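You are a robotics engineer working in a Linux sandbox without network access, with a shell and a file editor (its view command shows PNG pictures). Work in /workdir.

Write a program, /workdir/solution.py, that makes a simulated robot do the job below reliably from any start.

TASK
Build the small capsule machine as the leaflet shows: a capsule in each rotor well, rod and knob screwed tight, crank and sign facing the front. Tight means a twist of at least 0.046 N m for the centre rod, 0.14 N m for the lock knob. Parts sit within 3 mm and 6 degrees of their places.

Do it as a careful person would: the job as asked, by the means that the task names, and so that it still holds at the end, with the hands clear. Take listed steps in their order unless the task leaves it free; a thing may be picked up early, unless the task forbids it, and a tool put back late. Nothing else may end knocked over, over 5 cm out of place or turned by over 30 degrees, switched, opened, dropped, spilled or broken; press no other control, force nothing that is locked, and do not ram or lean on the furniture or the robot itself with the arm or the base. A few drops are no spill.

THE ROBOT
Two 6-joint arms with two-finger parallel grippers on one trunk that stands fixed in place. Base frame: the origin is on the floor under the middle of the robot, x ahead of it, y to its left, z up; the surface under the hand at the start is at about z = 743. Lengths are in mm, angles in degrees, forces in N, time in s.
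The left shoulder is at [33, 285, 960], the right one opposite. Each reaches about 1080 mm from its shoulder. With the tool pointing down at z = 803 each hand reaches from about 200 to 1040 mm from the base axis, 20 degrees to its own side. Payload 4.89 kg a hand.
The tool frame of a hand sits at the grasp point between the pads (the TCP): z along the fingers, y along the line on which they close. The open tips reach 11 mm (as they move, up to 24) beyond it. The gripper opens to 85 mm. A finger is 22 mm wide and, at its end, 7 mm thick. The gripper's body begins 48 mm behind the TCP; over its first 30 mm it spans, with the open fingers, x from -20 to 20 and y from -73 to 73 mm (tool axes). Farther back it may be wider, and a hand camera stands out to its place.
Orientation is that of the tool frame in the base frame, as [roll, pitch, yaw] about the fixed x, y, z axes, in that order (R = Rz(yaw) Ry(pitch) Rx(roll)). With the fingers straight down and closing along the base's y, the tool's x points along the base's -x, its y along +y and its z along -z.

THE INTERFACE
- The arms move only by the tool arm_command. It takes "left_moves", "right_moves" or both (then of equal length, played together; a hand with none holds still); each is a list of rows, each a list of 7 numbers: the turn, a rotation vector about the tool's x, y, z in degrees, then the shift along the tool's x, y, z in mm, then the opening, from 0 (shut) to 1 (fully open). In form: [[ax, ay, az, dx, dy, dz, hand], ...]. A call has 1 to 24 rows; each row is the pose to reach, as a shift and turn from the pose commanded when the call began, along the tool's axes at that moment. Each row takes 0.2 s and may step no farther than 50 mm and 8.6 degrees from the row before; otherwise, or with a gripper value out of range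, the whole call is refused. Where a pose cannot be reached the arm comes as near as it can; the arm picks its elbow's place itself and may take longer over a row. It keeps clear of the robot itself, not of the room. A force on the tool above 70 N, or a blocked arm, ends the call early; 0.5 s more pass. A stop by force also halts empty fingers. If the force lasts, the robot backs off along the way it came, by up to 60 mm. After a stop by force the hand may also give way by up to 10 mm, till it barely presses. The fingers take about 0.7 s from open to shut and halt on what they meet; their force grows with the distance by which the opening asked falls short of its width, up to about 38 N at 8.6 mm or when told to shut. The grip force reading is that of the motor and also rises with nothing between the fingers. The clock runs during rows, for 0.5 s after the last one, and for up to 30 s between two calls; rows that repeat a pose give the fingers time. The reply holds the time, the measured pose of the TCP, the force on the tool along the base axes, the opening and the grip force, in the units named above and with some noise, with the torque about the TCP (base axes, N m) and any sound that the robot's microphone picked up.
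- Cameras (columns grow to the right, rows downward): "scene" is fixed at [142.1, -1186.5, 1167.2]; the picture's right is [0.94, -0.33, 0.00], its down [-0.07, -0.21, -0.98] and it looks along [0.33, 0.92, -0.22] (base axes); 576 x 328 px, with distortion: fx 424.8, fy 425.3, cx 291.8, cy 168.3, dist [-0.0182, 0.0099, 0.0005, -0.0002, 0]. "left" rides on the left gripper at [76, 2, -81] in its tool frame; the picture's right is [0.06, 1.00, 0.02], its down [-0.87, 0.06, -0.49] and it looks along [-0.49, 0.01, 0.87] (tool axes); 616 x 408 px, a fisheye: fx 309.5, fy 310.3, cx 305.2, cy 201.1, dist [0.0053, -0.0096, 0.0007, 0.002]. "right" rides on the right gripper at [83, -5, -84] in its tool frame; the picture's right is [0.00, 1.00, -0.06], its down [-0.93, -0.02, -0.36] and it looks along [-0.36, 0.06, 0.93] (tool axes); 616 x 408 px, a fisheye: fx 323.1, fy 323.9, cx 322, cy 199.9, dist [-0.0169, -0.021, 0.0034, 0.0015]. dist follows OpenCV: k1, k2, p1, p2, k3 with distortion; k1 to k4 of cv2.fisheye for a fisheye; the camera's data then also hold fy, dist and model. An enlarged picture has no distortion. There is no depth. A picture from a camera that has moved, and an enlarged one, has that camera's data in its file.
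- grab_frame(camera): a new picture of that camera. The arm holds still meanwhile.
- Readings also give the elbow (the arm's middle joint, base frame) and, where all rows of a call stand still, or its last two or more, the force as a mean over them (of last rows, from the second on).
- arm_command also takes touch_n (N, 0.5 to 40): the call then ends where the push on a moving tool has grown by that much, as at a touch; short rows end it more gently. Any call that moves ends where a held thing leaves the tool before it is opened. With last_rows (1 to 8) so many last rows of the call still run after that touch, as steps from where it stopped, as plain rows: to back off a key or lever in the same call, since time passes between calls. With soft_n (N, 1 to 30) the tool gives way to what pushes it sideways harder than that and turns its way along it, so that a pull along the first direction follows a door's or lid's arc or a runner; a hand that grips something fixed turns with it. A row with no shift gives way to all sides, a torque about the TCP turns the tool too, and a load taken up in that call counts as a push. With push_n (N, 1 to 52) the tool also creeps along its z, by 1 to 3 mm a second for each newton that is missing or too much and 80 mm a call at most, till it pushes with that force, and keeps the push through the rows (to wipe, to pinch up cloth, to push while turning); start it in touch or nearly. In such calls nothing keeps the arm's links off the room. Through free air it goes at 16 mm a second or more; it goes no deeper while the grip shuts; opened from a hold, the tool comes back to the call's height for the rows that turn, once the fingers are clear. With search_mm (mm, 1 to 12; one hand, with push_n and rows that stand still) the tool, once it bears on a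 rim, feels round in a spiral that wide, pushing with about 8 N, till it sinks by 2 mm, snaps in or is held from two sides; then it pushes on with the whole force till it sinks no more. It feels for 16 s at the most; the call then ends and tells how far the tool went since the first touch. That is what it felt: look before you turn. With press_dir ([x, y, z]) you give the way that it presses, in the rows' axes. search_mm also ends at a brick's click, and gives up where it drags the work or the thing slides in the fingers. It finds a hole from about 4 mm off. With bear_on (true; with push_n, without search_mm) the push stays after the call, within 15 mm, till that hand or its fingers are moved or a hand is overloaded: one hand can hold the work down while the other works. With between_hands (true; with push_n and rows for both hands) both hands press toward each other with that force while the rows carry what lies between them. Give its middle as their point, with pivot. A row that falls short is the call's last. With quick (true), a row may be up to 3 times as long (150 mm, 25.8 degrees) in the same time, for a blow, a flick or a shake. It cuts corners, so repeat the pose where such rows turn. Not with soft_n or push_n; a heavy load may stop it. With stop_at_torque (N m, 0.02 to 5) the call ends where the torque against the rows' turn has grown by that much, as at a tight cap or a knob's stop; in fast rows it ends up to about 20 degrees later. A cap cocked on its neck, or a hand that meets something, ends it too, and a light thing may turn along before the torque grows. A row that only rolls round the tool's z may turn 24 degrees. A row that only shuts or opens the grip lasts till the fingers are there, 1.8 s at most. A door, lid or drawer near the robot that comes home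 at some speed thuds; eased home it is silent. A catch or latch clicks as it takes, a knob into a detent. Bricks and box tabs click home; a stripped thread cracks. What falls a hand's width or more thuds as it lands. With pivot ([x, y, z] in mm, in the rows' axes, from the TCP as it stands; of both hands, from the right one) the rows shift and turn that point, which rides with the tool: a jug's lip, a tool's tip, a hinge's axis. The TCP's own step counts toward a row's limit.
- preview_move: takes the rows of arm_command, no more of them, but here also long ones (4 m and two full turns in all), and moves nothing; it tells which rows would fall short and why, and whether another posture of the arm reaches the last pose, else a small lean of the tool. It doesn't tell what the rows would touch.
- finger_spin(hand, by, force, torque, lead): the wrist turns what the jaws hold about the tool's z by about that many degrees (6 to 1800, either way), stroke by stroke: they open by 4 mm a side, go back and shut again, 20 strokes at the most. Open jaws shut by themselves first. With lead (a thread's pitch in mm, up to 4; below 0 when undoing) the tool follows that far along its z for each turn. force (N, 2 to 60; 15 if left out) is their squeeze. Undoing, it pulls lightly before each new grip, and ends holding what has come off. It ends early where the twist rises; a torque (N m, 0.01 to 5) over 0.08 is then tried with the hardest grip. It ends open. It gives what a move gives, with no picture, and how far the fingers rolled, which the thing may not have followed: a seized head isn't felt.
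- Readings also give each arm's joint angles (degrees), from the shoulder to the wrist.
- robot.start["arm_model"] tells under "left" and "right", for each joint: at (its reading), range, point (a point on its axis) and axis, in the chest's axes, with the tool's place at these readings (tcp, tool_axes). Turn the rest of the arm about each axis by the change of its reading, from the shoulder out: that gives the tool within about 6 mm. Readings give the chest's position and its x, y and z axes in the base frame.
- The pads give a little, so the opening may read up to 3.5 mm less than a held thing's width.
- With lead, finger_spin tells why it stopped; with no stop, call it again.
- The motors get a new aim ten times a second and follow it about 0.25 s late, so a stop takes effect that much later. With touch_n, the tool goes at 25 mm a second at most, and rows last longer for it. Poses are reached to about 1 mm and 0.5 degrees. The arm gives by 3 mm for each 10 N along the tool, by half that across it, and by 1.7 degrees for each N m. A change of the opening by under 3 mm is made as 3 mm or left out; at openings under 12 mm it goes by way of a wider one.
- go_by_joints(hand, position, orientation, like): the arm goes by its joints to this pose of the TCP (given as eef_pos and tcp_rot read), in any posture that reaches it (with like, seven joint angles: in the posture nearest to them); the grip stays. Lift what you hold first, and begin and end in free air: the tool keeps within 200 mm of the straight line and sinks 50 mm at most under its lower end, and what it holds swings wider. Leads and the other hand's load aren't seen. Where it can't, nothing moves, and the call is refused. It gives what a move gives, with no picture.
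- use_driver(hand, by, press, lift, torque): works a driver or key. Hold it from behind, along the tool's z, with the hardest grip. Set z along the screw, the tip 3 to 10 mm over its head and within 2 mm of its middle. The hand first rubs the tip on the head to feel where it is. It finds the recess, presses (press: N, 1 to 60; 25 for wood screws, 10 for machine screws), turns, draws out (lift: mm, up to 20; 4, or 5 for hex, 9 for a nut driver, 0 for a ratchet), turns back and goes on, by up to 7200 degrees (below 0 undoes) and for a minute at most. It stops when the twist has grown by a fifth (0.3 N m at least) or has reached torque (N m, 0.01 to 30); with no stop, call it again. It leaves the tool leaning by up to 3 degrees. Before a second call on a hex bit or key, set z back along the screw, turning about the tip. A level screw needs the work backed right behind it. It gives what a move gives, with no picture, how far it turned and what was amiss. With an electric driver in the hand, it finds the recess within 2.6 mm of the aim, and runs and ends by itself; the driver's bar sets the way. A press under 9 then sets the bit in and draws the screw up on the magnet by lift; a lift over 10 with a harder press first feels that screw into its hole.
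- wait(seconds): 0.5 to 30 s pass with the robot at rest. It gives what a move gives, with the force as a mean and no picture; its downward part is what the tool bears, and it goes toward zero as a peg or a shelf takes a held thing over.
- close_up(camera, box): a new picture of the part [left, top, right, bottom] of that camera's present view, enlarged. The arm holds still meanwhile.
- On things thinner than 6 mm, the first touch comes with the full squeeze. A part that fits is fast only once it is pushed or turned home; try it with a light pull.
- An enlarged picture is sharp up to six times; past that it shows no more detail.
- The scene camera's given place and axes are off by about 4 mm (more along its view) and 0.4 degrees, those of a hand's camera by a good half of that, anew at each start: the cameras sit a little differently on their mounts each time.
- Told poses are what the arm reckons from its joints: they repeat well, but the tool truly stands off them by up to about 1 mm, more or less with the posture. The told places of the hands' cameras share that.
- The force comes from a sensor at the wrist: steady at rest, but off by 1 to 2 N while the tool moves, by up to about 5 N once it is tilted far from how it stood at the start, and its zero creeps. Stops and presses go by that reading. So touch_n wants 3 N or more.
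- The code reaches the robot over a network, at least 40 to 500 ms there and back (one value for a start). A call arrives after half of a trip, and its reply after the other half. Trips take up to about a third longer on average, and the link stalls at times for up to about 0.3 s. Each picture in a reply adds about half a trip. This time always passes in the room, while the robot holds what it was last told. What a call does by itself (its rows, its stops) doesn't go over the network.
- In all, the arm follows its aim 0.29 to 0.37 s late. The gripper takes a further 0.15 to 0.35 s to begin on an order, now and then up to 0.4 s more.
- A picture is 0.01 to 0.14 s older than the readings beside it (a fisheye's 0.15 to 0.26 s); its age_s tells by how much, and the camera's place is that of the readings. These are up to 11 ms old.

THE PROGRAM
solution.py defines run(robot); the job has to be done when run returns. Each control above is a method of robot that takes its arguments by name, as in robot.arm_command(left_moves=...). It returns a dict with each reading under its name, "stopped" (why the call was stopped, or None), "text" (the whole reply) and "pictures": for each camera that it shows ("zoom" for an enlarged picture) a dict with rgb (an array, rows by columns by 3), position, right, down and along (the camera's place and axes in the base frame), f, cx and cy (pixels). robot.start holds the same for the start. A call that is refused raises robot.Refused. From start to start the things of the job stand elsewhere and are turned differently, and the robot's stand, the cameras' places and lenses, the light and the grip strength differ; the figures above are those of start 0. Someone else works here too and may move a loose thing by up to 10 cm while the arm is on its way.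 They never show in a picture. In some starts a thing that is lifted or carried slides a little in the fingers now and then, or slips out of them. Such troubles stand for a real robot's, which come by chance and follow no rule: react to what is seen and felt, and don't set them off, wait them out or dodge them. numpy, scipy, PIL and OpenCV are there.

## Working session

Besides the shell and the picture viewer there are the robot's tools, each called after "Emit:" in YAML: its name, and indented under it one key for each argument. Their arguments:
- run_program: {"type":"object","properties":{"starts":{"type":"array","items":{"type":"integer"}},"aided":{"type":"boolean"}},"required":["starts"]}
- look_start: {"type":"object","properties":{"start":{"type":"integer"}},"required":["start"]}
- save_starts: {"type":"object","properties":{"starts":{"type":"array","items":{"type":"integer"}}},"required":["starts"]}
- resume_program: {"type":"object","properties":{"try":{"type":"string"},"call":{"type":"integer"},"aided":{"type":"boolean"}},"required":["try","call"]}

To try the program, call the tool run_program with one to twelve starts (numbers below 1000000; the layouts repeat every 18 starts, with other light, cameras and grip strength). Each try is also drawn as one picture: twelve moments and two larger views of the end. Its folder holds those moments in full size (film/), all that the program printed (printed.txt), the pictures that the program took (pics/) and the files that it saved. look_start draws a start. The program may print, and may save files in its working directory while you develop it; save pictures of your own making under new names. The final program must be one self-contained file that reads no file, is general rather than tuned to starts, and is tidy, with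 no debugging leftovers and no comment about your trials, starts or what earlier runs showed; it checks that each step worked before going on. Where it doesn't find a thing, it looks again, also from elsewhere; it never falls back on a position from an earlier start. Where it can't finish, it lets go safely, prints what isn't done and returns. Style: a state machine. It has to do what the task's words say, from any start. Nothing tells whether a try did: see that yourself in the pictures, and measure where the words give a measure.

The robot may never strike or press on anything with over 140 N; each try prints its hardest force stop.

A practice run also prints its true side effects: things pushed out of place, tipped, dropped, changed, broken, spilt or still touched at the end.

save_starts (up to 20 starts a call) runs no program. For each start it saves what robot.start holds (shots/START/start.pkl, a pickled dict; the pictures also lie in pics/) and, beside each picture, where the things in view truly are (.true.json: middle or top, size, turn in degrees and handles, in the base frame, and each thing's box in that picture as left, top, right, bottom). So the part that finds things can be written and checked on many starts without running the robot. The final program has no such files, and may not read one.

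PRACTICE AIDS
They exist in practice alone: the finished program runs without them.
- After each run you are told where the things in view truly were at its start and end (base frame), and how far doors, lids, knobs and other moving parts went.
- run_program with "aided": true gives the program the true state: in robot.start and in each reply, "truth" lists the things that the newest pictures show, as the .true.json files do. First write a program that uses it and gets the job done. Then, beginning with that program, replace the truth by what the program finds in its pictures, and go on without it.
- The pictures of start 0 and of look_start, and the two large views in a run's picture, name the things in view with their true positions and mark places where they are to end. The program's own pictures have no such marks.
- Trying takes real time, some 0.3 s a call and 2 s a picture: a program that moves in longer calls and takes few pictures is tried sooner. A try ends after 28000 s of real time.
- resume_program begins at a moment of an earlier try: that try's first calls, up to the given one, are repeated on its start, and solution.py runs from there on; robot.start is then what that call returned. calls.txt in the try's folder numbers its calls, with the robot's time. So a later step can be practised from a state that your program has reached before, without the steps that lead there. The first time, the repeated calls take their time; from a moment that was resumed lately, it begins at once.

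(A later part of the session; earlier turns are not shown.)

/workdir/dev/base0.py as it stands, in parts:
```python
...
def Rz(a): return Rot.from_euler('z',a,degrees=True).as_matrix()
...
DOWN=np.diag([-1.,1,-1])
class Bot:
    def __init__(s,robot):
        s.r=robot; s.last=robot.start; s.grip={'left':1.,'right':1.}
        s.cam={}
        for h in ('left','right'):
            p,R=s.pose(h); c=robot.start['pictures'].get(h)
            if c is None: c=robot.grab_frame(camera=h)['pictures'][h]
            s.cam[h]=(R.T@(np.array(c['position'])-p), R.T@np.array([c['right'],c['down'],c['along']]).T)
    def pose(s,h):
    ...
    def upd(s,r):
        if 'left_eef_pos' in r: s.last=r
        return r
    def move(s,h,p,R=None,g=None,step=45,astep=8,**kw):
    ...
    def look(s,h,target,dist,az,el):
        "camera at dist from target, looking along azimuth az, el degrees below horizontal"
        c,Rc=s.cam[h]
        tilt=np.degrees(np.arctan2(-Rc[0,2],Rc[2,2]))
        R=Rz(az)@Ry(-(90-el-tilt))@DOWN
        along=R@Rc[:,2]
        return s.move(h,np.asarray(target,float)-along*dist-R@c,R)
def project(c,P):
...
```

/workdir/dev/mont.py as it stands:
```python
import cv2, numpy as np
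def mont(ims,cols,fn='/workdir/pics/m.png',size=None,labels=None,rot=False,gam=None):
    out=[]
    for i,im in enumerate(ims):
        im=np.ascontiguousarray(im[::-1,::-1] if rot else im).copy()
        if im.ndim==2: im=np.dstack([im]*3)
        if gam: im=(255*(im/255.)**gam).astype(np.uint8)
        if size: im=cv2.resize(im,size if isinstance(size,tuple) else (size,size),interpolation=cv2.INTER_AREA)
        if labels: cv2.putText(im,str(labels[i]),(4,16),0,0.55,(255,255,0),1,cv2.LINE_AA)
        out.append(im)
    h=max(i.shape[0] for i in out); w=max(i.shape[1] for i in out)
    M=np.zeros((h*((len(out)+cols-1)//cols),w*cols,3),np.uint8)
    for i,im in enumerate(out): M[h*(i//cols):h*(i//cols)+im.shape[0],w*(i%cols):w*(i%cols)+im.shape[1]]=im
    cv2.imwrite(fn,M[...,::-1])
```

```bash
mkdir -p /workdir/src && cd /workdir/src && cat > a_geom.py <<'E'
import itertools

import cv2
import numpy as np
from scipy.spatial.transform import Rotation

HANDS = ("left", "right")
X, Y, Z = np.eye(3)


# ---------------------------------------------------------------- poses (4 x 4, mm, degrees)

def pose(position=(0, 0, 0), axes=None):
    result = np.eye(4)
    result[:3, 3] = position
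    if axes is not None:
        result[:3, :3] = axes
    return result


def shift(x=0.0, y=0.0, z=0.0):
    return pose((x, y, z))


def turn(axis, angle):
    return pose(axes=cv2.Rodrigues(np.radians(angle) * np.asarray(axis, float))[0])


def twist(six):
    """The pose of a shift (first three numbers) and a rotation vector (last three)."""
    return pose(six[:3]) @ turn(six[3:6], 1.0)


def rotation_vector(frame):
    return Rotation.from_matrix(frame[:3, :3]).as_rotvec(degrees=True)


def inverse(frame):
    axes = frame[:3, :3].T
    return pose(-axes @ frame[:3, 3], axes)


def carry(frame, points):
    return np.asarray(points, float) @ frame[:3, :3].T + frame[:3, 3]


def length(vectors):
    return np.linalg.norm(vectors, axis=-1)


def unit(vectors):
    return vectors / np.maximum(length(vectors), 1e-9)[..., None]


def heading(vector):
    return float(np.degrees(np.arctan2(vector[1], vector[0])))


def wrap(angle):
    return (angle + 180.0) % 360.0 - 180.0


def apart(a, b):
    """The distance and the angle between two poses."""
    step = inverse(a) @ b
    return float(length(step[:3, 3])), float(length(rotation_vector(step)))


def blend(a, b, share):
    step = inverse(a) @ b
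    return a @ twist(share * np.r_[step[:3, 3], rotation_vector(step)])


# ---------------------------------------------------------------- solids

EDGE_STEP = 2.0


def line_samples(a, b):
    count = max(2, int(length(b - a) / EDGE_STEP + 0.37))
    share = (np.arange(count)[:, None] + 0.75) / (count + 0.5)
    return a + share * (b - a), np.tile(unit(b - a), (count, 1))


def slab_span(origin, direction, low, high):
    direction = np.where(np.abs(direction) < 1e-9, 1e-9, direction)
    a, b = (low - origin) / direction, (high - origin) / direction
    return np.minimum(a, b), np.maximum(a, b)


def round_span(origin, direction, radius):
    a = np.maximum((direction ** 2).sum(-1), 1e-12)
    b = (origin * direction).sum(-1)
    gap = b * b - a * ((origin ** 2).sum(-1) - radius ** 2)
    root = np.sqrt(np.maximum(gap, 0))
    return np.where(gap > 0, (-b - root) / a, np.inf), np.where(gap > 0, (-b + root) / a, -np.inf)


class Solid:
    """A convex solid with convex holes. Its creases are rows of point, tangent and a face normal."""

    holes = ()

    def minus(self, *holes):
        self.holes = holes
        return self

    def creases(self):
        return np.zeros((0, 9))

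    def outline(self, eye):
        return np.zeros((0, 6))


class Block(Solid):
    def __init__(self, xs, ys, zs):
        spans = [sorted(s) if np.ndim(s) else (-s / 2, s / 2) for s in (xs, ys, zs)]
        self.low, self.high = np.array(spans, float).T

    def distance(self, points):
        out = np.maximum(self.low - points, points - self.high)
        return length(np.maximum(out, 0)) + np.minimum(out.max(-1), 0)

    def span(self, origin, direction, grow):
        near, far = slab_span(origin, direction, self.low - grow, self.high + grow)
        return near.max(-1), far.min(-1)

    def creases(self):
        rows = []
        for axis, u, v in itertools.product(range(3), (self.low, self.high), (self.low, self.high)):
            i, j = (axis + 1) % 3, (axis + 2) % 3
            a, b = self.low.copy(), self.high.copy()
            a[i] = b[i] = u[i]
            a[j] = b[j] = v[j]
            points, tangents = line_samples(a, b)
            rows.append(np.c_[points, tangents, np.tile(np.eye(3)[i], (len(points), 1))])
        return np.vstack(rows)


class Disc(Solid):
    def __init__(self, diameter, ends, at=(0, 0, 0), axis=2):
        self.radius, self.ends = diameter / 2, sorted(ends)
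        self.at, self.axis = np.array(at, float), np.eye(3)[axis]
        self.across = 1 - self.axis
        self.low = self.at + self.axis * self.ends[0] - self.across * self.radius
        self.high = self.at + self.axis * self.ends[1] + self.across * self.radius

    def distance(self, points):
        along = points @ self.axis
        out = np.stack([length((points - self.at) * self.across) - self.radius,
                        np.maximum(self.ends[0] - along, along - self.ends[1])], -1)
        return length(np.maximum(out, 0)) + np.minimum(out.max(-1), 0)

    def span(self, origin, direction, grow):
        a = round_span((origin - self.at) * self.across, direction * self.across, self.radius + grow)
        b = slab_span(origin @ self.axis, direction @ self.axis, self.ends[0] - grow, self.ends[1] + grow)
        return np.maximum(a[0], b[0]), np.minimum(a[1], b[1])

    def creases(self):
        angles = np.linspace(0, 2 * np.pi, max(24, int(2 * np.pi * self.radius / EDGE_STEP)), endpoint=False)
        out = np.outer(np.cos(angles), np.roll(self.axis, 1)) + np.outer(np.sin(angles), np.roll(self.axis, 2))
        return np.vstack([np.c_[self.at + self.axis * end + self.radius * out, np.cross(self.axis, out), out]
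                          for end in self.ends])

    def outline(self, eye):
        toward = (eye - self.at) * self.across
        ratio = self.radius / max(length(toward), 1e-6)
        if ratio > 0.9 or self.ends[1] - self.ends[0] < 5:
            return np.zeros((0, 6))
        side = np.cross(self.axis, unit(toward)) * np.sqrt(1 - ratio ** 2)
        feet = [self.at + self.radius * (unit(toward) * ratio + sign * side) for sign in (-1, 1)]
        return np.vstack([np.hstack(line_samples(*(foot + self.axis * end for end in self.ends))) for foot in feet])


class Ball(Solid):
    def __init__(self, diameter, at):
        self.radius, self.at = diameter / 2, np.array(at, float)
        self.low, self.high = self.at - self.radius, self.at + self.radius

    def distance(self, points):
        return length(points - self.at) - self.radius

    def span(self, origin, direction, grow):
        return round_span(origin - self.at, direction, self.radius + grow)

    def outline(self, eye):
        toward, ratio = unit(eye - self.at), min(0.9, self.radius / length(eye - self.at))
        side = unit(np.cross(toward, (1.0, 0.3, 0.01)))
        angles = np.linspace(0, 2 * np.pi, 48, endpoint=False)
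        out = np.outer(np.cos(angles), side) + np.outer(np.sin(angles), np.cross(toward, side))
        return np.c_[self.at + self.radius * (toward * ratio + out * np.sqrt(1 - ratio ** 2)), np.cross(toward, out)]


class Shape:
    """A union of solids; it tells which of its edges a camera sees."""

    def __init__(self, *solids, clear=False):
        self.solids, self.clear = solids, clear
        self.low = np.min([s.low for s in solids], 0)
        self.high = np.max([s.high for s in solids], 0)
        self.middle = (self.low + self.high) / 2
        rows = np.vstack([piece.creases() for s in solids for piece in (s, *s.holes)])
        points, first, second = rows[:, :3], rows[:, 6:], np.cross(rows[:, 3:6], rows[:, 6:])
        filled = sum(self.distance(points + a * first + b * second) < 0 for a in (-0.2, 0.2) for b in (-0.2, 0.2))
        self.creases = rows[filled % 2 == 1, :6]

    def distance(self, points):
        return np.min([np.max([s.distance(points)] + [-h.distance(points) for h in s.holes], 0)
                       for s in self.solids], 0)

    def hides(self, points, eye):
        direction, reach = unit(eye - points), length(eye - points)
        hidden = np.zeros(len(points), bool)
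        for solid in () if self.clear else self.solids:
            near, far = solid.span(points, direction, -0.1)
            near, far = np.maximum(near, 0), np.minimum(far, reach)
            met = far > near
            for hole in solid.holes if met.any() else ():
                a, b = hole.span(points, direction, 0.1)
                met &= (a > near) | (b < far)
            hidden |= met
        return hidden

    def all_edges(self, eye):
        return np.vstack([self.creases] + [s.outline(eye) for s in self.solids])

    def edges(self, eye):
        rows = self.all_edges(eye)
        return rows[~self.hides(rows[:, :3], eye)]
E
cd ../dev && cat > meas.py <<'E'
import sys,pickle; sys.path.insert(0,'/workdir/src')
from a_geom import *
from mont import mont
class V:
    def __init__(s,d,hand):
        s.d=d; s.hand=hand; s.rgb=d['rgb']; s.T=pose(d['position'],Rotation.from_matrix(np.array([d['right'],d['down'],d['along']]).T).as_matrix())
        s.im=cv2.GaussianBlur(d['rgb'].astype(np.float32),(0,0),0.8)
    def proj(s,Pc,k=0): return np.c_[s.d['cx']+s.d['f']*(1+k)*Pc[:,0]/Pc[:,2], s.d['cy']+s.d['f']*(1+k)*Pc[:,1]/Pc[:,2]]
def camT(v,p): return v.T@twist(np.array([p[v.hand[0]+k] for k in 'xyzabc']))
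def search(v,uv,n,R):
    st=0.5; o=np.arange(-R-1,R+1.01,st); t=np.c_[-n[:,1],n[:,0]]
    prof=0
    for a in (-2,-1,0,1,2):
        q=(uv+a*t)[:,None]+o[None,:,None]*n[:,None]
        prof=prof+cv2.remap(v.im,q[...,0].astype(np.float32),q[...,1].astype(np.float32),cv2.INTER_LINEAR,borderMode=cv2.BORDER_REPLICATE)/5
    g=length(prof[:,2:]-prof[:,:-2]); o=o[1:-1]
    pk=(g[:,1:-1]>=g[:,:-2])&(g[:,1:-1]>g[:,2:])
    sc=np.where(pk,np.minimum(g[:,1:-1],12)*np.exp(-.5*(o[1:-1]/(R*.7))**2),0)
    i=sc.argmax(1)+1; k=np.arange(len(i)); a,b,c=g[k,i-1],g[k,i],g[k,i+1]
    off=o[i]+st*np.clip(.5*(a-c)/np.minimum(a-2*b+c,-1e-6),-.5,.5)
    w=np.clip((b-1.5)/4,0,1)*(sc.max(1)>0)
    return uv+off[:,None]*n,w
def fit(items,p,free,Rs=(14,10,6,4,3,2,2),verbose=True):
    "items: (view, build(p)->Shape, place(p)->pose)"
    for R in Rs:
        obs=[]
        for v,build,place in items:
            sh=build(p); M=inverse(camT(v,p))@place(p); eye=inverse(M)[:3,3]
            e=sh.all_edges(eye); uv=v.proj(carry(M,e[:,:3]),p[v.hand[0]+'f']); t=v.proj(carry(M,e[:,:3]+e[:,3:]*.1),p[v.hand[0]+'f'])-uv
            m=~sh.hides(e[:,:3],eye)&(uv>4).all(1)&(uv<611).all(1)
            n=unit(np.c_[-t[:,1],t[:,0]])[m]; f,w=search(v,uv[m],n,R); obs.append((m,n,f,w))
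        def res(p):
            out=[];cache={}
            for (v,build,place),(m,n,f,w) in zip(items,obs):
                if build not in cache: cache[build]=build(p)
                M=inverse(camT(v,p))@place(p); e=cache[build].all_edges(inverse(M)[:3,3])
                out.append(((v.proj(carry(M,e[m,:3]),p[v.hand[0]+'f'])-f)*n).sum(1))
            return np.concatenate(out)
        r=res(p); w0=np.concatenate([o[3] for o in obs])
        J=np.array([(res({**p,k:p[k]+1e-6})-r)/1e-6 for k in free]).T
        dx=np.zeros(len(free))
        for it in range(8):
            rr=r+J@dx; w=w0/(1+(rr/(R*.25))**2)**2
            H=J.T@(J*w[:,None])+np.eye(len(free))*1.0; dx=-np.linalg.solve(H,J.T@(w*r))
        for k,d in zip(free,dx): p[k]+=d
    sd=np.sqrt(np.diag(np.linalg.inv(H)))
    if verbose: print('rms',round(float(np.sqrt((w*rr**2).sum()/w.sum())),3),'inl',round(float((w>.3).mean()),2),' '.join(f'{k}={p[k]:.{4 if k[1:]=="f" else 2}f}'+(f'(±{s:.1f})' if s>.15 else '') for k,s in zip(free,sd)))
    return p
def draw(items,p):
    ims={}
    for v,build,place in items:
        im=ims.setdefault(id(v),(255*(v.rgb/255.)**.8).astype(np.uint8)); M=inverse(camT(v,p))@place(p)
        for u in v.proj(carry(M,build(p).edges(inverse(M)[:3,3])[:,:3]),p[v.hand[0]+'f']): cv2.circle(im,tuple(np.round(u*16).astype(int)),14,(255,0,0),-1,cv2.LINE_AA,4)
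    return list(ims.values())
raw=pickle.load(open('/workdir/runs/004_start1/views1.pkl','rb')); ks=list(raw)
W={k:V(d,'left' if i<13 else 'right') for i,(k,d) in enumerate(raw.items())}
def ray(k,u,v,p,size=616):
    "pixel in the 180-degree rotated tile"
    w=W[k]; u=615-u*616/size; v=615-v*616/size; T=camT(w,p)
    return T[:3,3],T[:3,:3]@unit(np.array([(u-w.d['cx'])/w.d['f'],(v-w.d['cy'])/w.d['f'],1]))
def tri(p,F,*obs,size=616):
    A=0;b=0
    for o in obs:
        c,d=ray(*o,p,size); P=np.eye(3)-np.outer(d,d); A=A+P; b=b+P@c
    return carry(inverse(F),np.linalg.solve(A,b)).round(2)
def onp(p,F,o,ax,val,size=616):
    c,d=ray(*o,p,size); c=carry(inverse(F),c); d=F[:3,:3].T@d
    return (c+d*(val-c[ax])/d[ax]).round(2)
def placer(n): return lambda p: shift(p[n+'X'],p[n+'Y'],p[n+'Z'])@turn(Z,p[n+'A'])@turn(X,p.get(n+'T',0))
E
cat > m1.py <<'E'
from meas import *
p={h+k:0. for h in 'lr' for k in 'xyzabcf'}
p.update(hX=557,hY=67.4,hZ=739.4,hA=131,W=114.,Wi=106.,H=85.,D=79.,sq=12.,sh=97.)
F=placer('h')(p)
print(tri(p,F,('h_top',59,296),('h_side',93,423),('h_f45',331,480),('h_front',579,365)))
print(tri(p,F,('h_top',330,62),('h_side',154,132),('h_f45',39,220),('h_front',57,365)))
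print(tri(p,F,('h_side',301,282),('h_f45',325,256),('h_front',341,236)))
print(tri(p,F,('h_side',301,245),('h_f45',325,216),('h_front',342,189)))
p['H']=float(tri(p,F,('h_top',59,296),('h_side',93,423),('h_f45',331,480),('h_front',579,365))[2]); p['D']=p['H']-6
b=lambda p: Shape(Block(p['W'],p['W'],(-300,p['H'])).minus(Block(p['Wi'],p['Wi'],(p['D'],p['H']))),Block(p['sq'],p['sq'],(p['D'],p['sh'])))
def b2(p):
    s=b(p); s.creases=s.creases[s.creases[:,2]>p['D']-.01]; return s
it=[(W[k],b2,placer('h')) for k in ks[:6]]
fit(it,p,['hX','hY','hZ','hA']+['l'+k for k in 'xyzabc'],Rs=(20,14,8))
fit(it,p,['hX','hY','hZ','hA','W','Wi','D','sq','sh']+['l'+k for k in 'xyzabc'],Rs=(8,5,3,2,2))
pickle.dump(p,open('p1.pkl','wb'))
for i in it: fit([i],dict(p),['hX','hY','hZ','hA'],Rs=(3,2,2))
fit(it,dict(p),['hX','hY','hZ','hA','W','Wi','D','sq','sh']+['l'+k for k in 'xyzabcf'],Rs=(3,2,2))
mont(draw(it,p),3,rot=True,size=460)
E
time python3 m1.py
```

```text
[ 58.36 -57.72  91.04]
[-57.37 -57.05  90.91]
[ 8.62 -6.34 86.34]
[  8.29  -6.47 101.83]
rms 0.788 inl 0.78 hX=556.31 hY=68.19 hZ=737.84 hA=130.45 lx=0.03 ly=-1.52 lz=4.86 la=-0.11 lb=0.18 lc=0.30
rms 0.217 inl 0.61 hX=556.45 hY=68.21 hZ=738.01 hA=131.21 W=114.24 Wi=105.60 D=85.15 sq=11.61 sh=99.60 lx=-1.04(±0.2) ly=-0.98 lz=4.66(±0.2) la=0.00 lb=0.45 lc=-0.38
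rms 0.15 inl 0.9 hX=556.52 hY=68.22 hZ=738.34 hA=131.13
rms 0.165 inl 0.84 hX=555.91 hY=68.26 hZ=738.47(±0.2) hA=131.24
rms 0.184 inl 0.84 hX=556.38 hY=68.28 hZ=737.88 hA=131.27
rms 0.149 inl 0.81 hX=556.54 hY=67.96 hZ=737.91 hA=131.27
rms 0.121 inl 0.83 hX=556.58 hY=67.91 hZ=738.59 hA=131.27
rms 0.132 inl 0.82 hX=556.44 hY=68.24 hZ=738.01 hA=131.19
rms 0.195 inl 0.64 hX=556.53 hY=68.27 hZ=737.90 hA=130.70 W=113.95 Wi=105.31 D=85.15 sq=11.40 sh=99.38 lx=-0.03(±0.2) ly=-1.48 lz=2.96(±0.3) la=-0.11 lb=0.23 lc=0.07 lf=0.0111
real	0m2.668s
user	0m2.122s
sys	0m0.327s
```

View /workdir/pics/m.png

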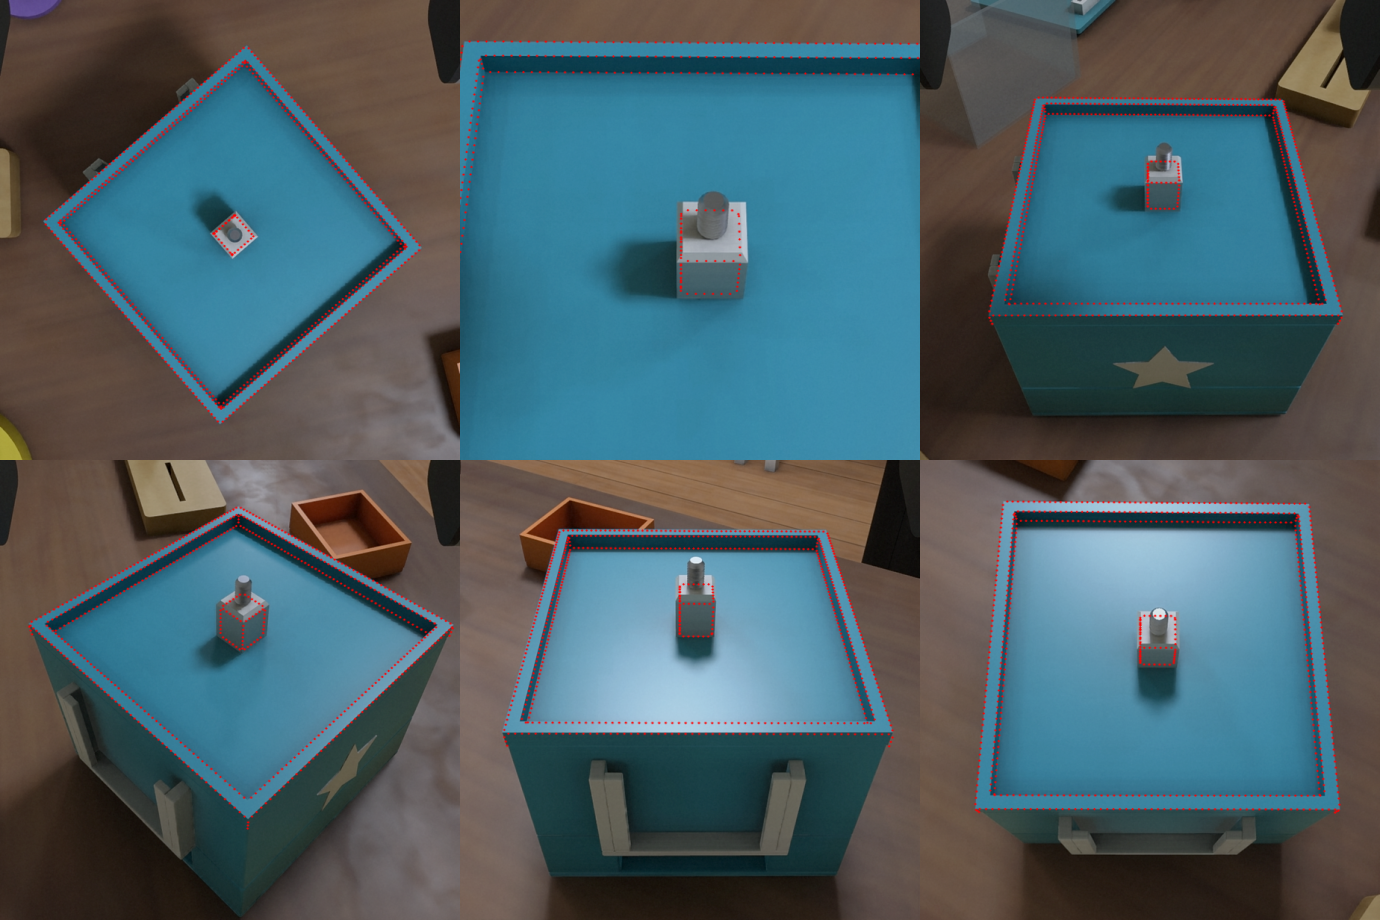

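```bash
cd /workdir/dev && cat > m2.py <<'E'
from meas import *
p=pickle.load(open('p1.pkl','rb'))
F=placer('h')(p)
print('rail top outer front',tri(p,F,('h_front',462,419),('h_f45',231,452),('h_front2',450,495)), tri(p,F,('h_front',173,419),('h_f45',76,314),('h_front2',186,494)))
print('lip top inner front',tri(p,F,('h_front',416,425),('h_f45',205,436),('h_front2',410,498)))
print('ledge bottom front',tri(p,F,('h_front',439,529),('h_f45',244,535),('h_front2',431,528)))
print('foot',tri(p,F,('h_front',504,558),('h_f45',324,614),('h_side',152,556)))
print('stud',tri(p,F,('h_front',316,134),('h_f45',326,159),('h_side',327,198),('h_top',313,314)))
for n,o in dict(openbl=('h_front',215,550),openbr=('h_front',410,550),railtopback=('h_front',177,402),railtopback_in=('h_front',195,402),ledgeback=('h_front',300,498),seam=('h_front',150,502)).items(): print(n,onp(p,F,o,1,-56.4))
p.update(sq=13.,sq2=13.,sx=0.,sy=0.,sh=101.5)
b=lambda p: Shape(Block(p['W'],p['W'],(-300,p['H'])).minus(Block(p['Wi'],p['Wi'],(p['D'],p['H']))),Block((p['sx']-p['sq']/2,p['sx']+p['sq']/2),(p['sy']-p['sq2']/2,p['sy']+p['sq2']/2),(p['D'],p['sh'])))
def b2(p):
    s=b(p); s.creases=s.creases[s.creases[:,2]>p['D']-.01]; return s
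def pl(i): return lambda p: placer('h')(p)@shift(0,0,90)@twist(np.array([p[f'v{i}{j}'] for j in range(6)]))@shift(0,0,-90)
fr=[f'v{i}{j}' for i in range(6) for j in range(6)]
p.update({k:0. for k in fr})
it=[(W[k],b2,pl(i)) for i,k in enumerate(ks[:6])]
fit(it,p,['Wi','D','sq','sq2','sx','sy','sh','lf']+fr,Rs=(8,5,3,2,2,2))
mont(draw(it,p)[1:5],4,rot=True,size=460)
E
time python3 m2.py
```

```text
rail top outer front [ 31.9  -63.1   80.24] [-32.38 -62.81  77.9 ]
lip top inner front [ 22.37 -63.31  77.37]
ledge bottom front [ 33.14 -64.87  35.33]
foot [ 57.11 -56.21   2.8 ]
stud [ 2.0000e-02 -0.0000e+00  1.1257e+02]
openbl [-28.71 -56.4    8.05]
openbr [ 28.41 -56.4    7.91]
railtopback [-32.6  -56.4   77.61]
railtopback_in [-28.46 -56.4   77.61]
ledgeback [ -4.01 -56.4   36.35]
seam [-44.32 -56.4   34.39]
rms 0.109 inl 0.91 Wi=105.58 D=85.18 sq=13.84 sq2=13.86 sx=-0.01 sy=0.00 sh=100.88 lf=0.0016 v00=-0.11 v01=-0.06 v02=-0.04(±0.3) v03=-0.05 v04=-0.34 v05=-0.08 v10=-0.09(±0.2) v11=0.26 v12=-0.07(±0.4) v13=0.03 v14=-0.16 v15=-0.00 v20=-0.05(±0.2) v21=-0.05 v22=-0.35(±0.2) v23=0.15 v24=-0.12 v25=0.02 v30=-0.35 v31=0.21 v32=-0.30(±0.2) v33=0.06 v34=-0.09 v35=0.02 v40=-0.34 v41=0.36(±0.2) v42=0.31(±0.2) v43=0.03 v44=-0.07 v45=0.04 v50=0.07 v51=0.10 v52=-0.33(±0.3) v53=0.01 v54=0.16 v55=-0.00
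real	0m2.166s
user	0m2.428s
sys	0m0.289s
```

```bash
cd /workdir/dev && cat > m3.py <<'E'
from meas import *
p=pickle.load(open('p1.pkl','rb'))
ims=[]
def run(n,views,b,init,pos,dims,cam=(),R0=(24,16,10),show=None):
    p.update(init); p.update({n+k:float(v) for k,v in zip('XYZAT',pos)})
    it=[(W[k],b,placer(n)) for k in views]
    fr=[n+k for k in 'XYZAT'[:len(pos)]]+list(cam)
    fit(it,p,fr,Rs=R0,verbose=False)
    print(n,end=' '); fit(it,p,fr+dims,Rs=(10,7,5,3,2,2)); d=draw(it,p); ims.extend([d[i] for i in (show or [len(d)-1])])
def hb(p):
    y0=-p['Wb']/2
    S=[Block(p['W'],p['W'],(p['D'],p['H'])).minus(Block(p['Wi'],p['Wi'],(p['D'],p['H']))),Block(p['Wb'],p['Wb'],(0,p['D'])).minus(Block(p['ow'],(y0,0),(p['o0'],p['o1']))),Block(p['sq'],p['sq'],(p['D'],p['sh'])),Disc(p['st'],(p['sh'],111)),
       Block(2*p['ro'],(-p['rf'],y0),(p['l0'],p['l1']))]
    for s in (-1,1): S+=[Block((s*p['ri'],s*p['ro']),(-p['rf'],y0),(p['l1'],p['rt'])),Block((s*p['li'],s*p['ri']),(-p['rf'],-p['lb_']),(p['l1'],p['rt']))]
    return Shape(*S)
run('h',ks[:6],hb,dict(Wb=113.,ow=57.,o0=4.,o1=30.,sq=13.85,sh=100.9,st=5.5,ro=32.6,rf=64.5,l0=33.,l1=36.3,ri=28.4,rt=77.6,li=22.4,lb_=62.),[556.4,68.2,738,131.2],['W','Wi','H','D','Wb','ow','o0','sq','sh','st','ro','rf','l0','l1','ri','rt','li','lb_'],['l'+k for k in 'xyzabc'],R0=(3,),show=[3,4,5])
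def rb(p): return Shape(Disc(p['rd'],(0,p['rh'])).minus(*[Disc(p['wd'],(0,p['rh']),(p['wr']*a,p['wr']*b,0)) for a,b in ((1,0),(0,1),(-1,0),(0,-1))],Block(p['rs'],p['rs'],(0,p['rh']))),Disc(p['hd'],(p['rh'],p['hh'])).minus(Block(p['rs'],p['rs'],(p['rh'],p['hh']))))
run('R',['r_top','r_side'],rb,dict(rd=97.,rh=13.,wd=29.5,wr=30.,rs=15.,hd=26.,hh=29.4),[415,230,739,-99],['rd','rh','wd','wr','rs','hd','hh'])
gb=lambda p: Shape(Disc(p['gd'],(0,p['gh'])).minus(Disc(p['gi'],(0,p['gh']))),Disc(p['gd2'],(p['gh'],p['gh2'])).minus(Disc(p['gi'],(p['gh'],p['gh2']))))
run('G',['g_top','g_side'],gb,dict(gd=47.,gh=4.,gi=13.,gd2=22.,gh2=19.6),[706,184,739,0],['gd','gh','gi','gd2','gh2'],R0=(30,20,10))
ob=lambda p: Shape(Disc(p['od'],(12,p['oh'])),Disc(p['os'],(p['oh'],p['ot'])))
run('O',['caps','rod_side'],ob,dict(od=11.7,oh=78.,os=6.,ot=91.),[580,209,743.4,0],['od','oh','os'])
pb=lambda p: Shape(Block(p['pw'],(-p['pt'],0),(0,p['ph'])),Disc(p['pd'],(-p['pt'],-p['pe']),(0,0,p['pz']),1),Block(p['cw'],(-p['pe'],-p['ce']),(p['pz']-p['ch']/2,p['pz']+p['ch']/2)))
F=shift(760,-242,748)@turn(Z,141)@turn(X,53)@shift(0,11,-25.5)
run('P',['p_top','p_a','p_b','p_c','p_d','p_e'],pb,dict(pw=55.,pt=3.5,ph=51.,pd=34.,pe=8.,pz=23.,cw=32.,ce=22.,ch=9.),[*F[:3,3],141,53],['pw','pt','ph','pd','pe','pz','cw','ce','ch'],['r'+k for k in 'xyzabc'],R0=(30,20,10),show=[2,4,5])
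sb=lambda p: Shape(Block(p['sw'],p['sl'],(0,p['sH'])).minus(Block(p['swi'],p['sli'],(p['sf'],p['sH']))))
run('S',['s_top','s_side'],sb,dict(sw=55.,sl=67.,sH=23.6,swi=49.,sli=61.,sf=3.),[467,-95,739,-166],['sw','sl','sH','swi','sli','sf'])
cb=lambda p: Shape(Block(p['cW'],p['cW'],(p['c0'],p['c1'])).minus(Disc(p['ci'],(p['c0'],p['c1']))),Disc(p['cd'],(p['c1'],21.6)).minus(Disc(p['ci'],(p['c1'],21.6))),Block(p['kw'],(p['ky']-p['kt']/2,p['ky']+p['kt']/2),(p['c1'],p['kh'])).minus(Block(p['kwi'],(p['ky']-p['kti']/2,p['ky']+p['kti']/2),(p['c1'],p['kh']))))
run('C',['c_top','c_side'],cb,dict(cW=110.,c0=5.,c1=10.,ci=13.,cd=24.,kw=66.,ky=40.,kt=11.,kh=21.,kwi=60.,kti=4.5),[837,-128,739,105],['cW','c0','c1','ci','cd','kw','ky','kt','kh','kwi','kti'],show=[0,1])
qb=lambda p: Shape(Block(p['qw'],p['qw'],(0,p['qh'])).minus(Block(p['qi'],p['qi'],(0,p['qh']))),clear=True)
run('Q',['hp_top','hp_side'],qb,dict(qw=104.,qh=84.,qi=98.5),[781,3,739,-176],['qw','qh','qi'])
nb=lambda p: Shape(Block(p['nw'],p['nt'],(12,49)))
run('N',['sg_side','sg_top','sg_front'],nb,dict(nw=59.,nt=3.),[597,-250,743.3,101],['nw','nt'])
pickle.dump(p,open('p3.pkl','wb'))
mont(ims,5,rot=True,size=400)
E
sed -i "s/'rf'/'RF'/g; s/,rf=/,RF=/" m3.py; time python3 m3.py
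```

```text
h rms 0.256 inl 0.55 hX=556.47 hY=68.25 hZ=738.38 hA=130.69 lx=-0.24 ly=-1.09 lz=4.93(±0.2) la=-0.01 lb=0.27 lc=0.07 W=114.15 Wi=105.49 H=90.61 D=84.71 Wb=113.34 ow=57.30(±0.2) o0=4.14(±0.2) sq=13.82 sh=100.56 st=5.69 ro=32.52 RF=64.63 l0=34.29 l1=36.39 ri=28.35 rt=78.29 li=22.67 lb_=61.86
R rms 0.233 inl 0.61 RX=414.59 RY=229.97 RZ=739.27 RA=-98.88 rd=96.43 rh=11.73 wd=29.33 wr=30.52 rs=14.30 hd=25.56 hh=29.53
G rms 0.276 inl 0.55 GX=704.96 GY=184.51 GZ=740.34 GA=0.00(±1.0) gd=46.94 gh=3.88 gi=12.78 gd2=21.56 gh2=19.62
O rms 0.199 inl 0.62 OX=579.30 OY=209.34 OZ=742.73 OA=0.00(±1.0) od=11.79 oh=79.49 os=5.96
P rms 0.198 inl 0.54 PX=742.62 PY=-263.04 PZ=741.62 PA=141.25 PT=52.90 rx=-2.38(±0.2) ry=-1.93 rz=1.61(±0.9) ra=-0.12 rb=0.34 rc=-0.10 pw=55.23(±0.2) pt=3.99 ph=50.99(±0.2) pd=34.83(±0.3) pe=8.19 pz=22.67(±0.2) cw=32.40(±0.2) ce=22.44 ch=8.56(±0.2)
S rms 0.149 inl 0.71 SX=466.33 SY=-95.15 SZ=740.15 SA=-165.55 sw=55.21 sl=67.06 sH=22.99 swi=49.20 sli=61.04 sf=3.2261
C rms 0.214 inl 0.72 CX=836.91 CY=-127.54 CZ=738.97 CA=105.26 cW=110.72 c0=5.86 c1=9.80 ci=12.82 cd=25.63 kw=67.21(±0.2) ky=41.72 kt=10.41 kh=24.69 kwi=57.28(±0.4) kti=3.52
Q rms 0.231 inl 0.62 QX=780.68 QY=2.91 QZ=738.47 QA=-175.95 qw=104.59 qh=84.06 qi=98.61
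N rms 0.184 inl 0.79 NX=596.64 NY=-250.04 NZ=743.18 NA=100.75 nw=59.33 nt=3.22
real	0m6.849s
user	0m7.296s
sys	0m0.277s
```

View /workdir/pics/m.png

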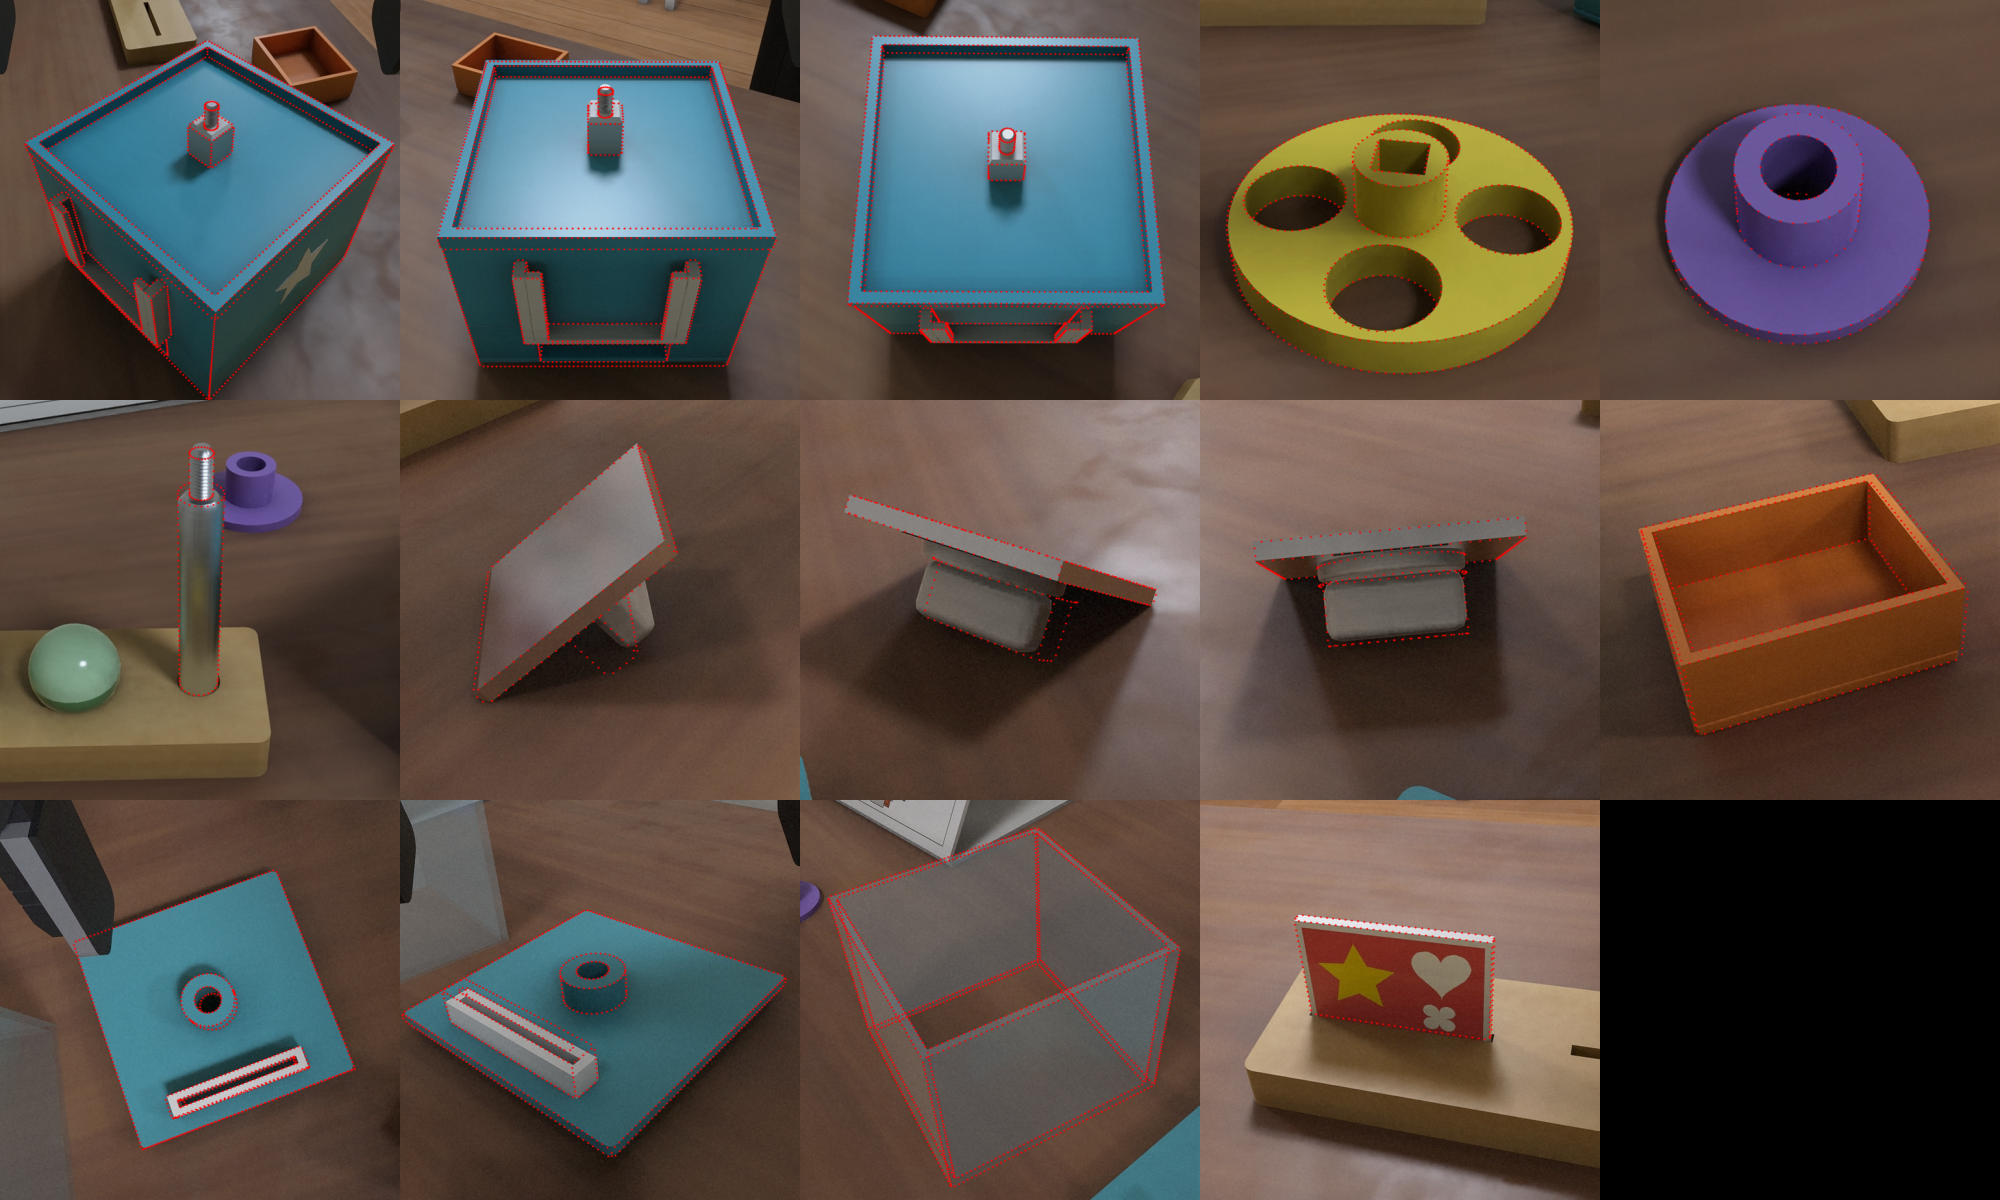

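```bash
cd /workdir/dev && sed -i "s/pz=23.,cw=32./pz=27.,cw=32./; s/kw=66.,ky=40.,kt=11.,kh=21.,kwi=60.,kti=4.5/kw=67.,ky=42.,kt=10.5,kh=19.5,kwi=60.,kti=4./; s/'kwi','kti'\],show/'kwi','kti'],R0=(12,),show/" m3.py && python3 m3.py | grep -E "^(P|C)"; cd /workdir; cat dev/base0.py > solution.py; cat >> solution.py <<'E'
def run(robot):
    import time
    b=Bot(robot); out={}
    L='left';Rr='right'
    def say(tag,r,h=L):
        extra=[l for l in r['text'].split('\n') if not l.startswith(('left_','right_','chest','clock'))]
        print(tag,r.get('clock'),r[h+'_eef_pos'],r[h+'_tcp_rot'],'F',r[h+'_ft_force'],r[h+'_ft_torque'],'w',r[h+'_gripper_width'],r[h+'_gripper_force'],r['stopped'],extra)
    def shot(h,c,tag,dist,az,el,rad):
        r=b.look(h,c,dist,az,el)
        p,R=b.pose(h); cc,Rc=b.cam[h]
        cam=dict(robot.start['pictures'][h]); A=R@Rc
        cam.update(position=p+R@cc,right=A[:,0],down=A[:,1],along=A[:,2])
        u,v=project(cam,c)[0]; w=rad/dist*cam['f']
        b.upd(robot.wait(seconds=0.5))
        z=robot.close_up(camera=h,box=[int(u-w),int(v-w),int(u+w),int(v+w)])
        out[tag]=z['pictures']['zoom']; out[tag]['left']=b.pose(L); out[tag]['w']=b.last['left_gripper_width']
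    def rel(d,g=None,n=1,**kw):
        if g is not None: b.grip[L]=g
        return b.upd(robot.arm_command(left_moves=[[0,0,0,*d,b.grip[L]]]*n,**kw))
    t0=time.time()
    say('a',b.move(L,[480,130,930],DOWN))
    shot(Rr,[470,130,1030],'hand_side',380,90,5,160)
    say('a',b.move(L,[480,130,930],Rz(90)@DOWN))
    shot(Rr,[480,130,990],'hand_front',380,90,5,110)
    say('half',rel([0,0,0],.3))
    shot(Rr,[480,130,990],'hand_half',380,90,5,110)
    b.move(Rr,[500,-450,1080],DOWN)
    say('a',b.move(L,[480,130,790],DOWN,g=0))
    say('w',b.upd(robot.wait(seconds=.5)))
    for d in ([.3,0,0],[-.3,0,0],[0,.5,0],[0,-1,0]): say(d,rel(d))
    say('touch',rel([0,0,40],touch_n=4))
    say('w',b.upd(robot.wait(seconds=.5)))
    say('still',rel([0,0,0]))
    say('up',rel([0,0,-5]))
    say('slow',b.upd(robot.arm_command(left_moves=[[0,0,0,0,0,i*.5,0] for i in range(1,20)],touch_n=3)))
    say('up',rel([0,0,-45],.6))
    b.move(L,[414.6,230,820],Rz(-8.9)@DOWN); b.move(L,[414.6,230,739+14+24],Rz(-8.9)@DOWN); say('at',b.move(L,[414.6,230,739+14+24],Rz(-8.9)@DOWN))
    say('grip',rel([0,0,0],0))
    b.move(L,[414.6,230,900],Rz(-8.9)@DOWN)
    H=[556.47,68.25]
    b.move(L,H+[895],Rz(40.9)@DOWN); say('over',b.move(L,H+[892],Rz(40.9)@DOWN))
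    say('ins',b.upd(robot.arm_command(left_moves=[[0,0,0,0,0,i*1.5,0] for i in range(1,25)],touch_n=6)))
    say('open',rel([0,0,0],.5)); b.move(L,H+[920],Rz(40.9)@DOWN)
    b.move(L,[579.3,209.3,920],DOWN); b.move(L,[579.3,209.3,743+60+24],DOWN); b.move(L,[579.3,209.3,743+60+24],DOWN)
    say('grip',rel([0,0,0],0))
    b.move(L,[579.3,209.3,950],DOWN); b.move(L,H+[945],DOWN); say('over',b.move(L,H+[941],DOWN))
    shot(Rr,H+[860],'obs',300,90,25,80)
    out['own']=robot.close_up(camera=L,box=[165,40,445,320])['pictures']['zoom']
    say('ins',b.upd(robot.arm_command(left_moves=[[0,0,0,0,0,i*.7,0] for i in range(1,25)],touch_n=4)))
    print('t',time.time()-t0)
    for i in range(4):
        say('spin',b.upd(robot.finger_spin(hand=L,by=720 if i==0 else 1800,force=20,torque=0.07,lead=1.0))); print('t',time.time()-t0)
    shot(Rr,H+[860],'obs2',300,90,25,80)
    b.move(Rr,[500,-450,1080],DOWN)
    b.move(L,H+[1000],DOWN,g=1); b.move(L,[680,200,1000],Rz(-90)@DOWN)
    shot(L,[600,106,780],'front',210,-139,28,60)
    b.move(L,[680,200,1000],Rz(-139)@DOWN)
    shot(L,[600,106,815],'rails',170,-139,72,45)
    pickle.dump(out,open('views2.pkl','wb'))
E
```

```text
P rms 0.193 inl 0.66 PX=743.21 PY=-262.25 PZ=742.37 PA=141.21 PT=52.90 rx=-2.42(±0.2) ry=-2.02 rz=1.51(±0.9) ra=-0.15 rb=0.36 rc=-0.06 pw=55.27(±0.2) pt=4.00 ph=49.75(±0.2) pd=35.69(±0.5) pe=7.97 pz=28.25 cw=31.76(±0.2) ce=21.62 ch=5.37
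C rms 0.186 inl 0.86 CX=836.95 CY=-127.50 CZ=738.94 CA=105.23 cW=110.77 c0=5.80 c1=9.76 ci=12.82 cd=25.64 kw=67.32 ky=41.51 kt=10.91 kh=19.71 kwi=59.98(±0.2) kti=3.56
```

Emit:
run_program:
  starts: [1]

```text
start 1: the program ran to its end; ended at 265 s after 64 calls; force stops 0; side effects: none; picture: runs/006_start1/film.png
truly, at the start (base frame, mm): machine housing middle [560.0, 70.0, 795.0], turned 131.0 degrees; prize scoop middle [467.0, -95.0, 751.0], turned -166.0 degrees; coin plate middle [760.0, -242.0, 748.0], turned 141.0 degrees; capsule rotor middle [415.0, 230.0, 754.0], turned -99.0 degrees; mini capsule middle [647.0, 405.0, 753.0], turned 62.0 degrees; mini capsule middle [578.0, 321.0, 761.0], turned 93.0 degrees; mini capsule middle [579.0, 284.0, 761.0], turned -137.0 degrees; mini capsule middle [579.0, 246.0, 761.0], turned 174.0 degrees; rotor guard middle [706.0, 184.0, 749.0], turned 43.0 degrees; capsule hopper middle [781.0, 3.0, 781.0], turned -176.0 degrees; hopper cover middle [837.0, -128.0, 750.0], turned 105.0 degrees; header sign middle [597.0, -250.0, 768.0], turned 101.0 degrees; centre rod middle [580.0, 209.0, 789.0], turned 73.0 degrees; lock knob middle [507.0, 458.0, 750.0], turned -77.0 degrees; slotted holder middle [589.0, -209.0, 747.0], turned -79.0 degrees; leaflet middle [840.0, 416.0, 880.0], turned -71.0 degrees
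truly, at the end (base frame, mm): machine housing middle [559.0, 71.0, 795.0], turned 130.0 degrees; prize scoop middle [467.0, -95.0, 751.0], turned -166.0 degrees; coin plate middle [760.0, -242.0, 748.0], turned 141.0 degrees; capsule rotor middle [556.0, 69.0, 838.0], turned -49.0 degrees; mini capsule middle [647.0, 405.0, 753.0], turned 62.0 degrees; mini capsule middle [578.0, 321.0, 761.0], turned 93.0 degrees; mini capsule middle [579.0, 284.0, 761.0], turned -137.0 degrees; mini capsule middle [579.0, 246.0, 761.0], turned 174.0 degrees; rotor guard middle [706.0, 184.0, 749.0], turned 43.0 degrees; capsule hopper middle [781.0, 3.0, 781.0], turned -176.0 degrees; hopper cover middle [837.0, -128.0, 750.0], turned 105.0 degrees; header sign middle [597.0, -250.0, 768.0], turned 101.0 degrees; centre rod middle [556.0, 69.0, 887.0], turned 55.0 degrees; lock knob middle [507.0, 458.0, 750.0], turned -77.0 degrees; capsule holder middle [578.0, 290.0, 747.0], turned -89.0 degrees; slotted holder middle [589.0, -209.0, 747.0], turned -79.0 degrees
left joints allow a turn about the tool's z of: [230.0, -110.0]"]
ins 64.0 [556.8, 68.5, 860.5] [-179.9, 0.1, -138.9] F [-0.2, 0.2, 0.2] [-0.02, -0.06, 0.0] w 25.6 55.1 stopped in row 24 (left hand): the force on the tool changed by as much as was asked; the commanded pose now lies on the row's line, as far along as the tool got ["left joints allow a turn about the tool's z of: [230.0, -110.0]", "stopped in row 24 (left hand): the force on the tool changed by as much as was asked; the commanded pose now lies on the row's line, as far along as the tool got"]
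open 65.6 [556.8, 68.5, 860.5] [-179.9, 0.1, -138.9] F [0.1, -0.1, 0.3] [0.01, 0.01, 0.0] w 42.4 0.1 None ["left joints allow a turn about the tool's z of: [230.0, -110.0]"]
grip 74.5 [579.4, 209.3, 826.9] [179.7, 0.1, -179.8] F [-0.3, -0.1, 0.1] [0.0, -0.04, 0.02] w 11.5 55.6 None ["left joints allow a turn about the tool's z of: [180.0, -160.0]"]
over 79.3 [556.7, 68.8, 941.1] [179.5, -0.2, 179.8] F [-0.5, -0.2, 0.1] [0.04, -0.07, 0.01] w 11.5 55.7 None ["left joints allow a turn about the tool's z of: [190.0, -150.0]"]
ins 90.6 [556.7, 68.4, 929.4] [179.6, -0.2, 179.8] F [-1.5, 2.0, 0.6] [-0.03, -0.11, 0.01] w 11.5 55.8 stopped in row 18 (left hand): the force on the tool changed by as much as was asked; the commanded pose now lies on the row's line, as far along as the tool got ["left joints allow a turn about the tool's z of: [190.0, -150.0]", "stopped in row 18 (left hand): the force on the tool changed by as much as was asked; the commanded pose now lies on the row's line, as far along as the tool got"]
t 70.85734248161316
spin 141.1 [555.9, 68.9, 927.8] [179.3, -0.7, 179.2] F [0.1, 0.5, 0.4] [-0.07, 0.01, 0.02] w 18.1 0.1 None ['fingers rolled: 720.0', 'strokes: 6']
t 124.29819369316101
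spin 206.0 [556.2, 69.1, 923.9] [-179.2, 0.0, 8.1] F [-0.1, 0.5, -0.2] [-0.07, 0.0, 0.0] w 18.1 0.1 None ['fingers rolled: 1070.0', 'strokes: 7']
t 187.2835988998413
spin 227.6 [556.0, 69.4, 924.0] [179.8, 0.1, 152.9] F [-0.2, 0.0, 0.0] [-0.01, -0.04, 0.0] w 17.2 0.0 the twist at the wrist rose to the torque asked for ['fingers rolled: 20.0', 'strokes: 2', 'stopped: the twist at the wrist rose to the torque asked for']
t 207.58018612861633
spin 240.4 [556.1, 69.5, 924.0] [180.0, 0.2, 144.3] F [-0.5, 0.3, 0.2] [-0.03, -0.07, 0.01] w 18.1 0.0 the twist at the wrist rose to the torque asked for ['fingers rolled: 1.0', 'strokes: 2', 'stopped: the twist at the wrist rose to the torque asked for']
t 219.55169081687927
```

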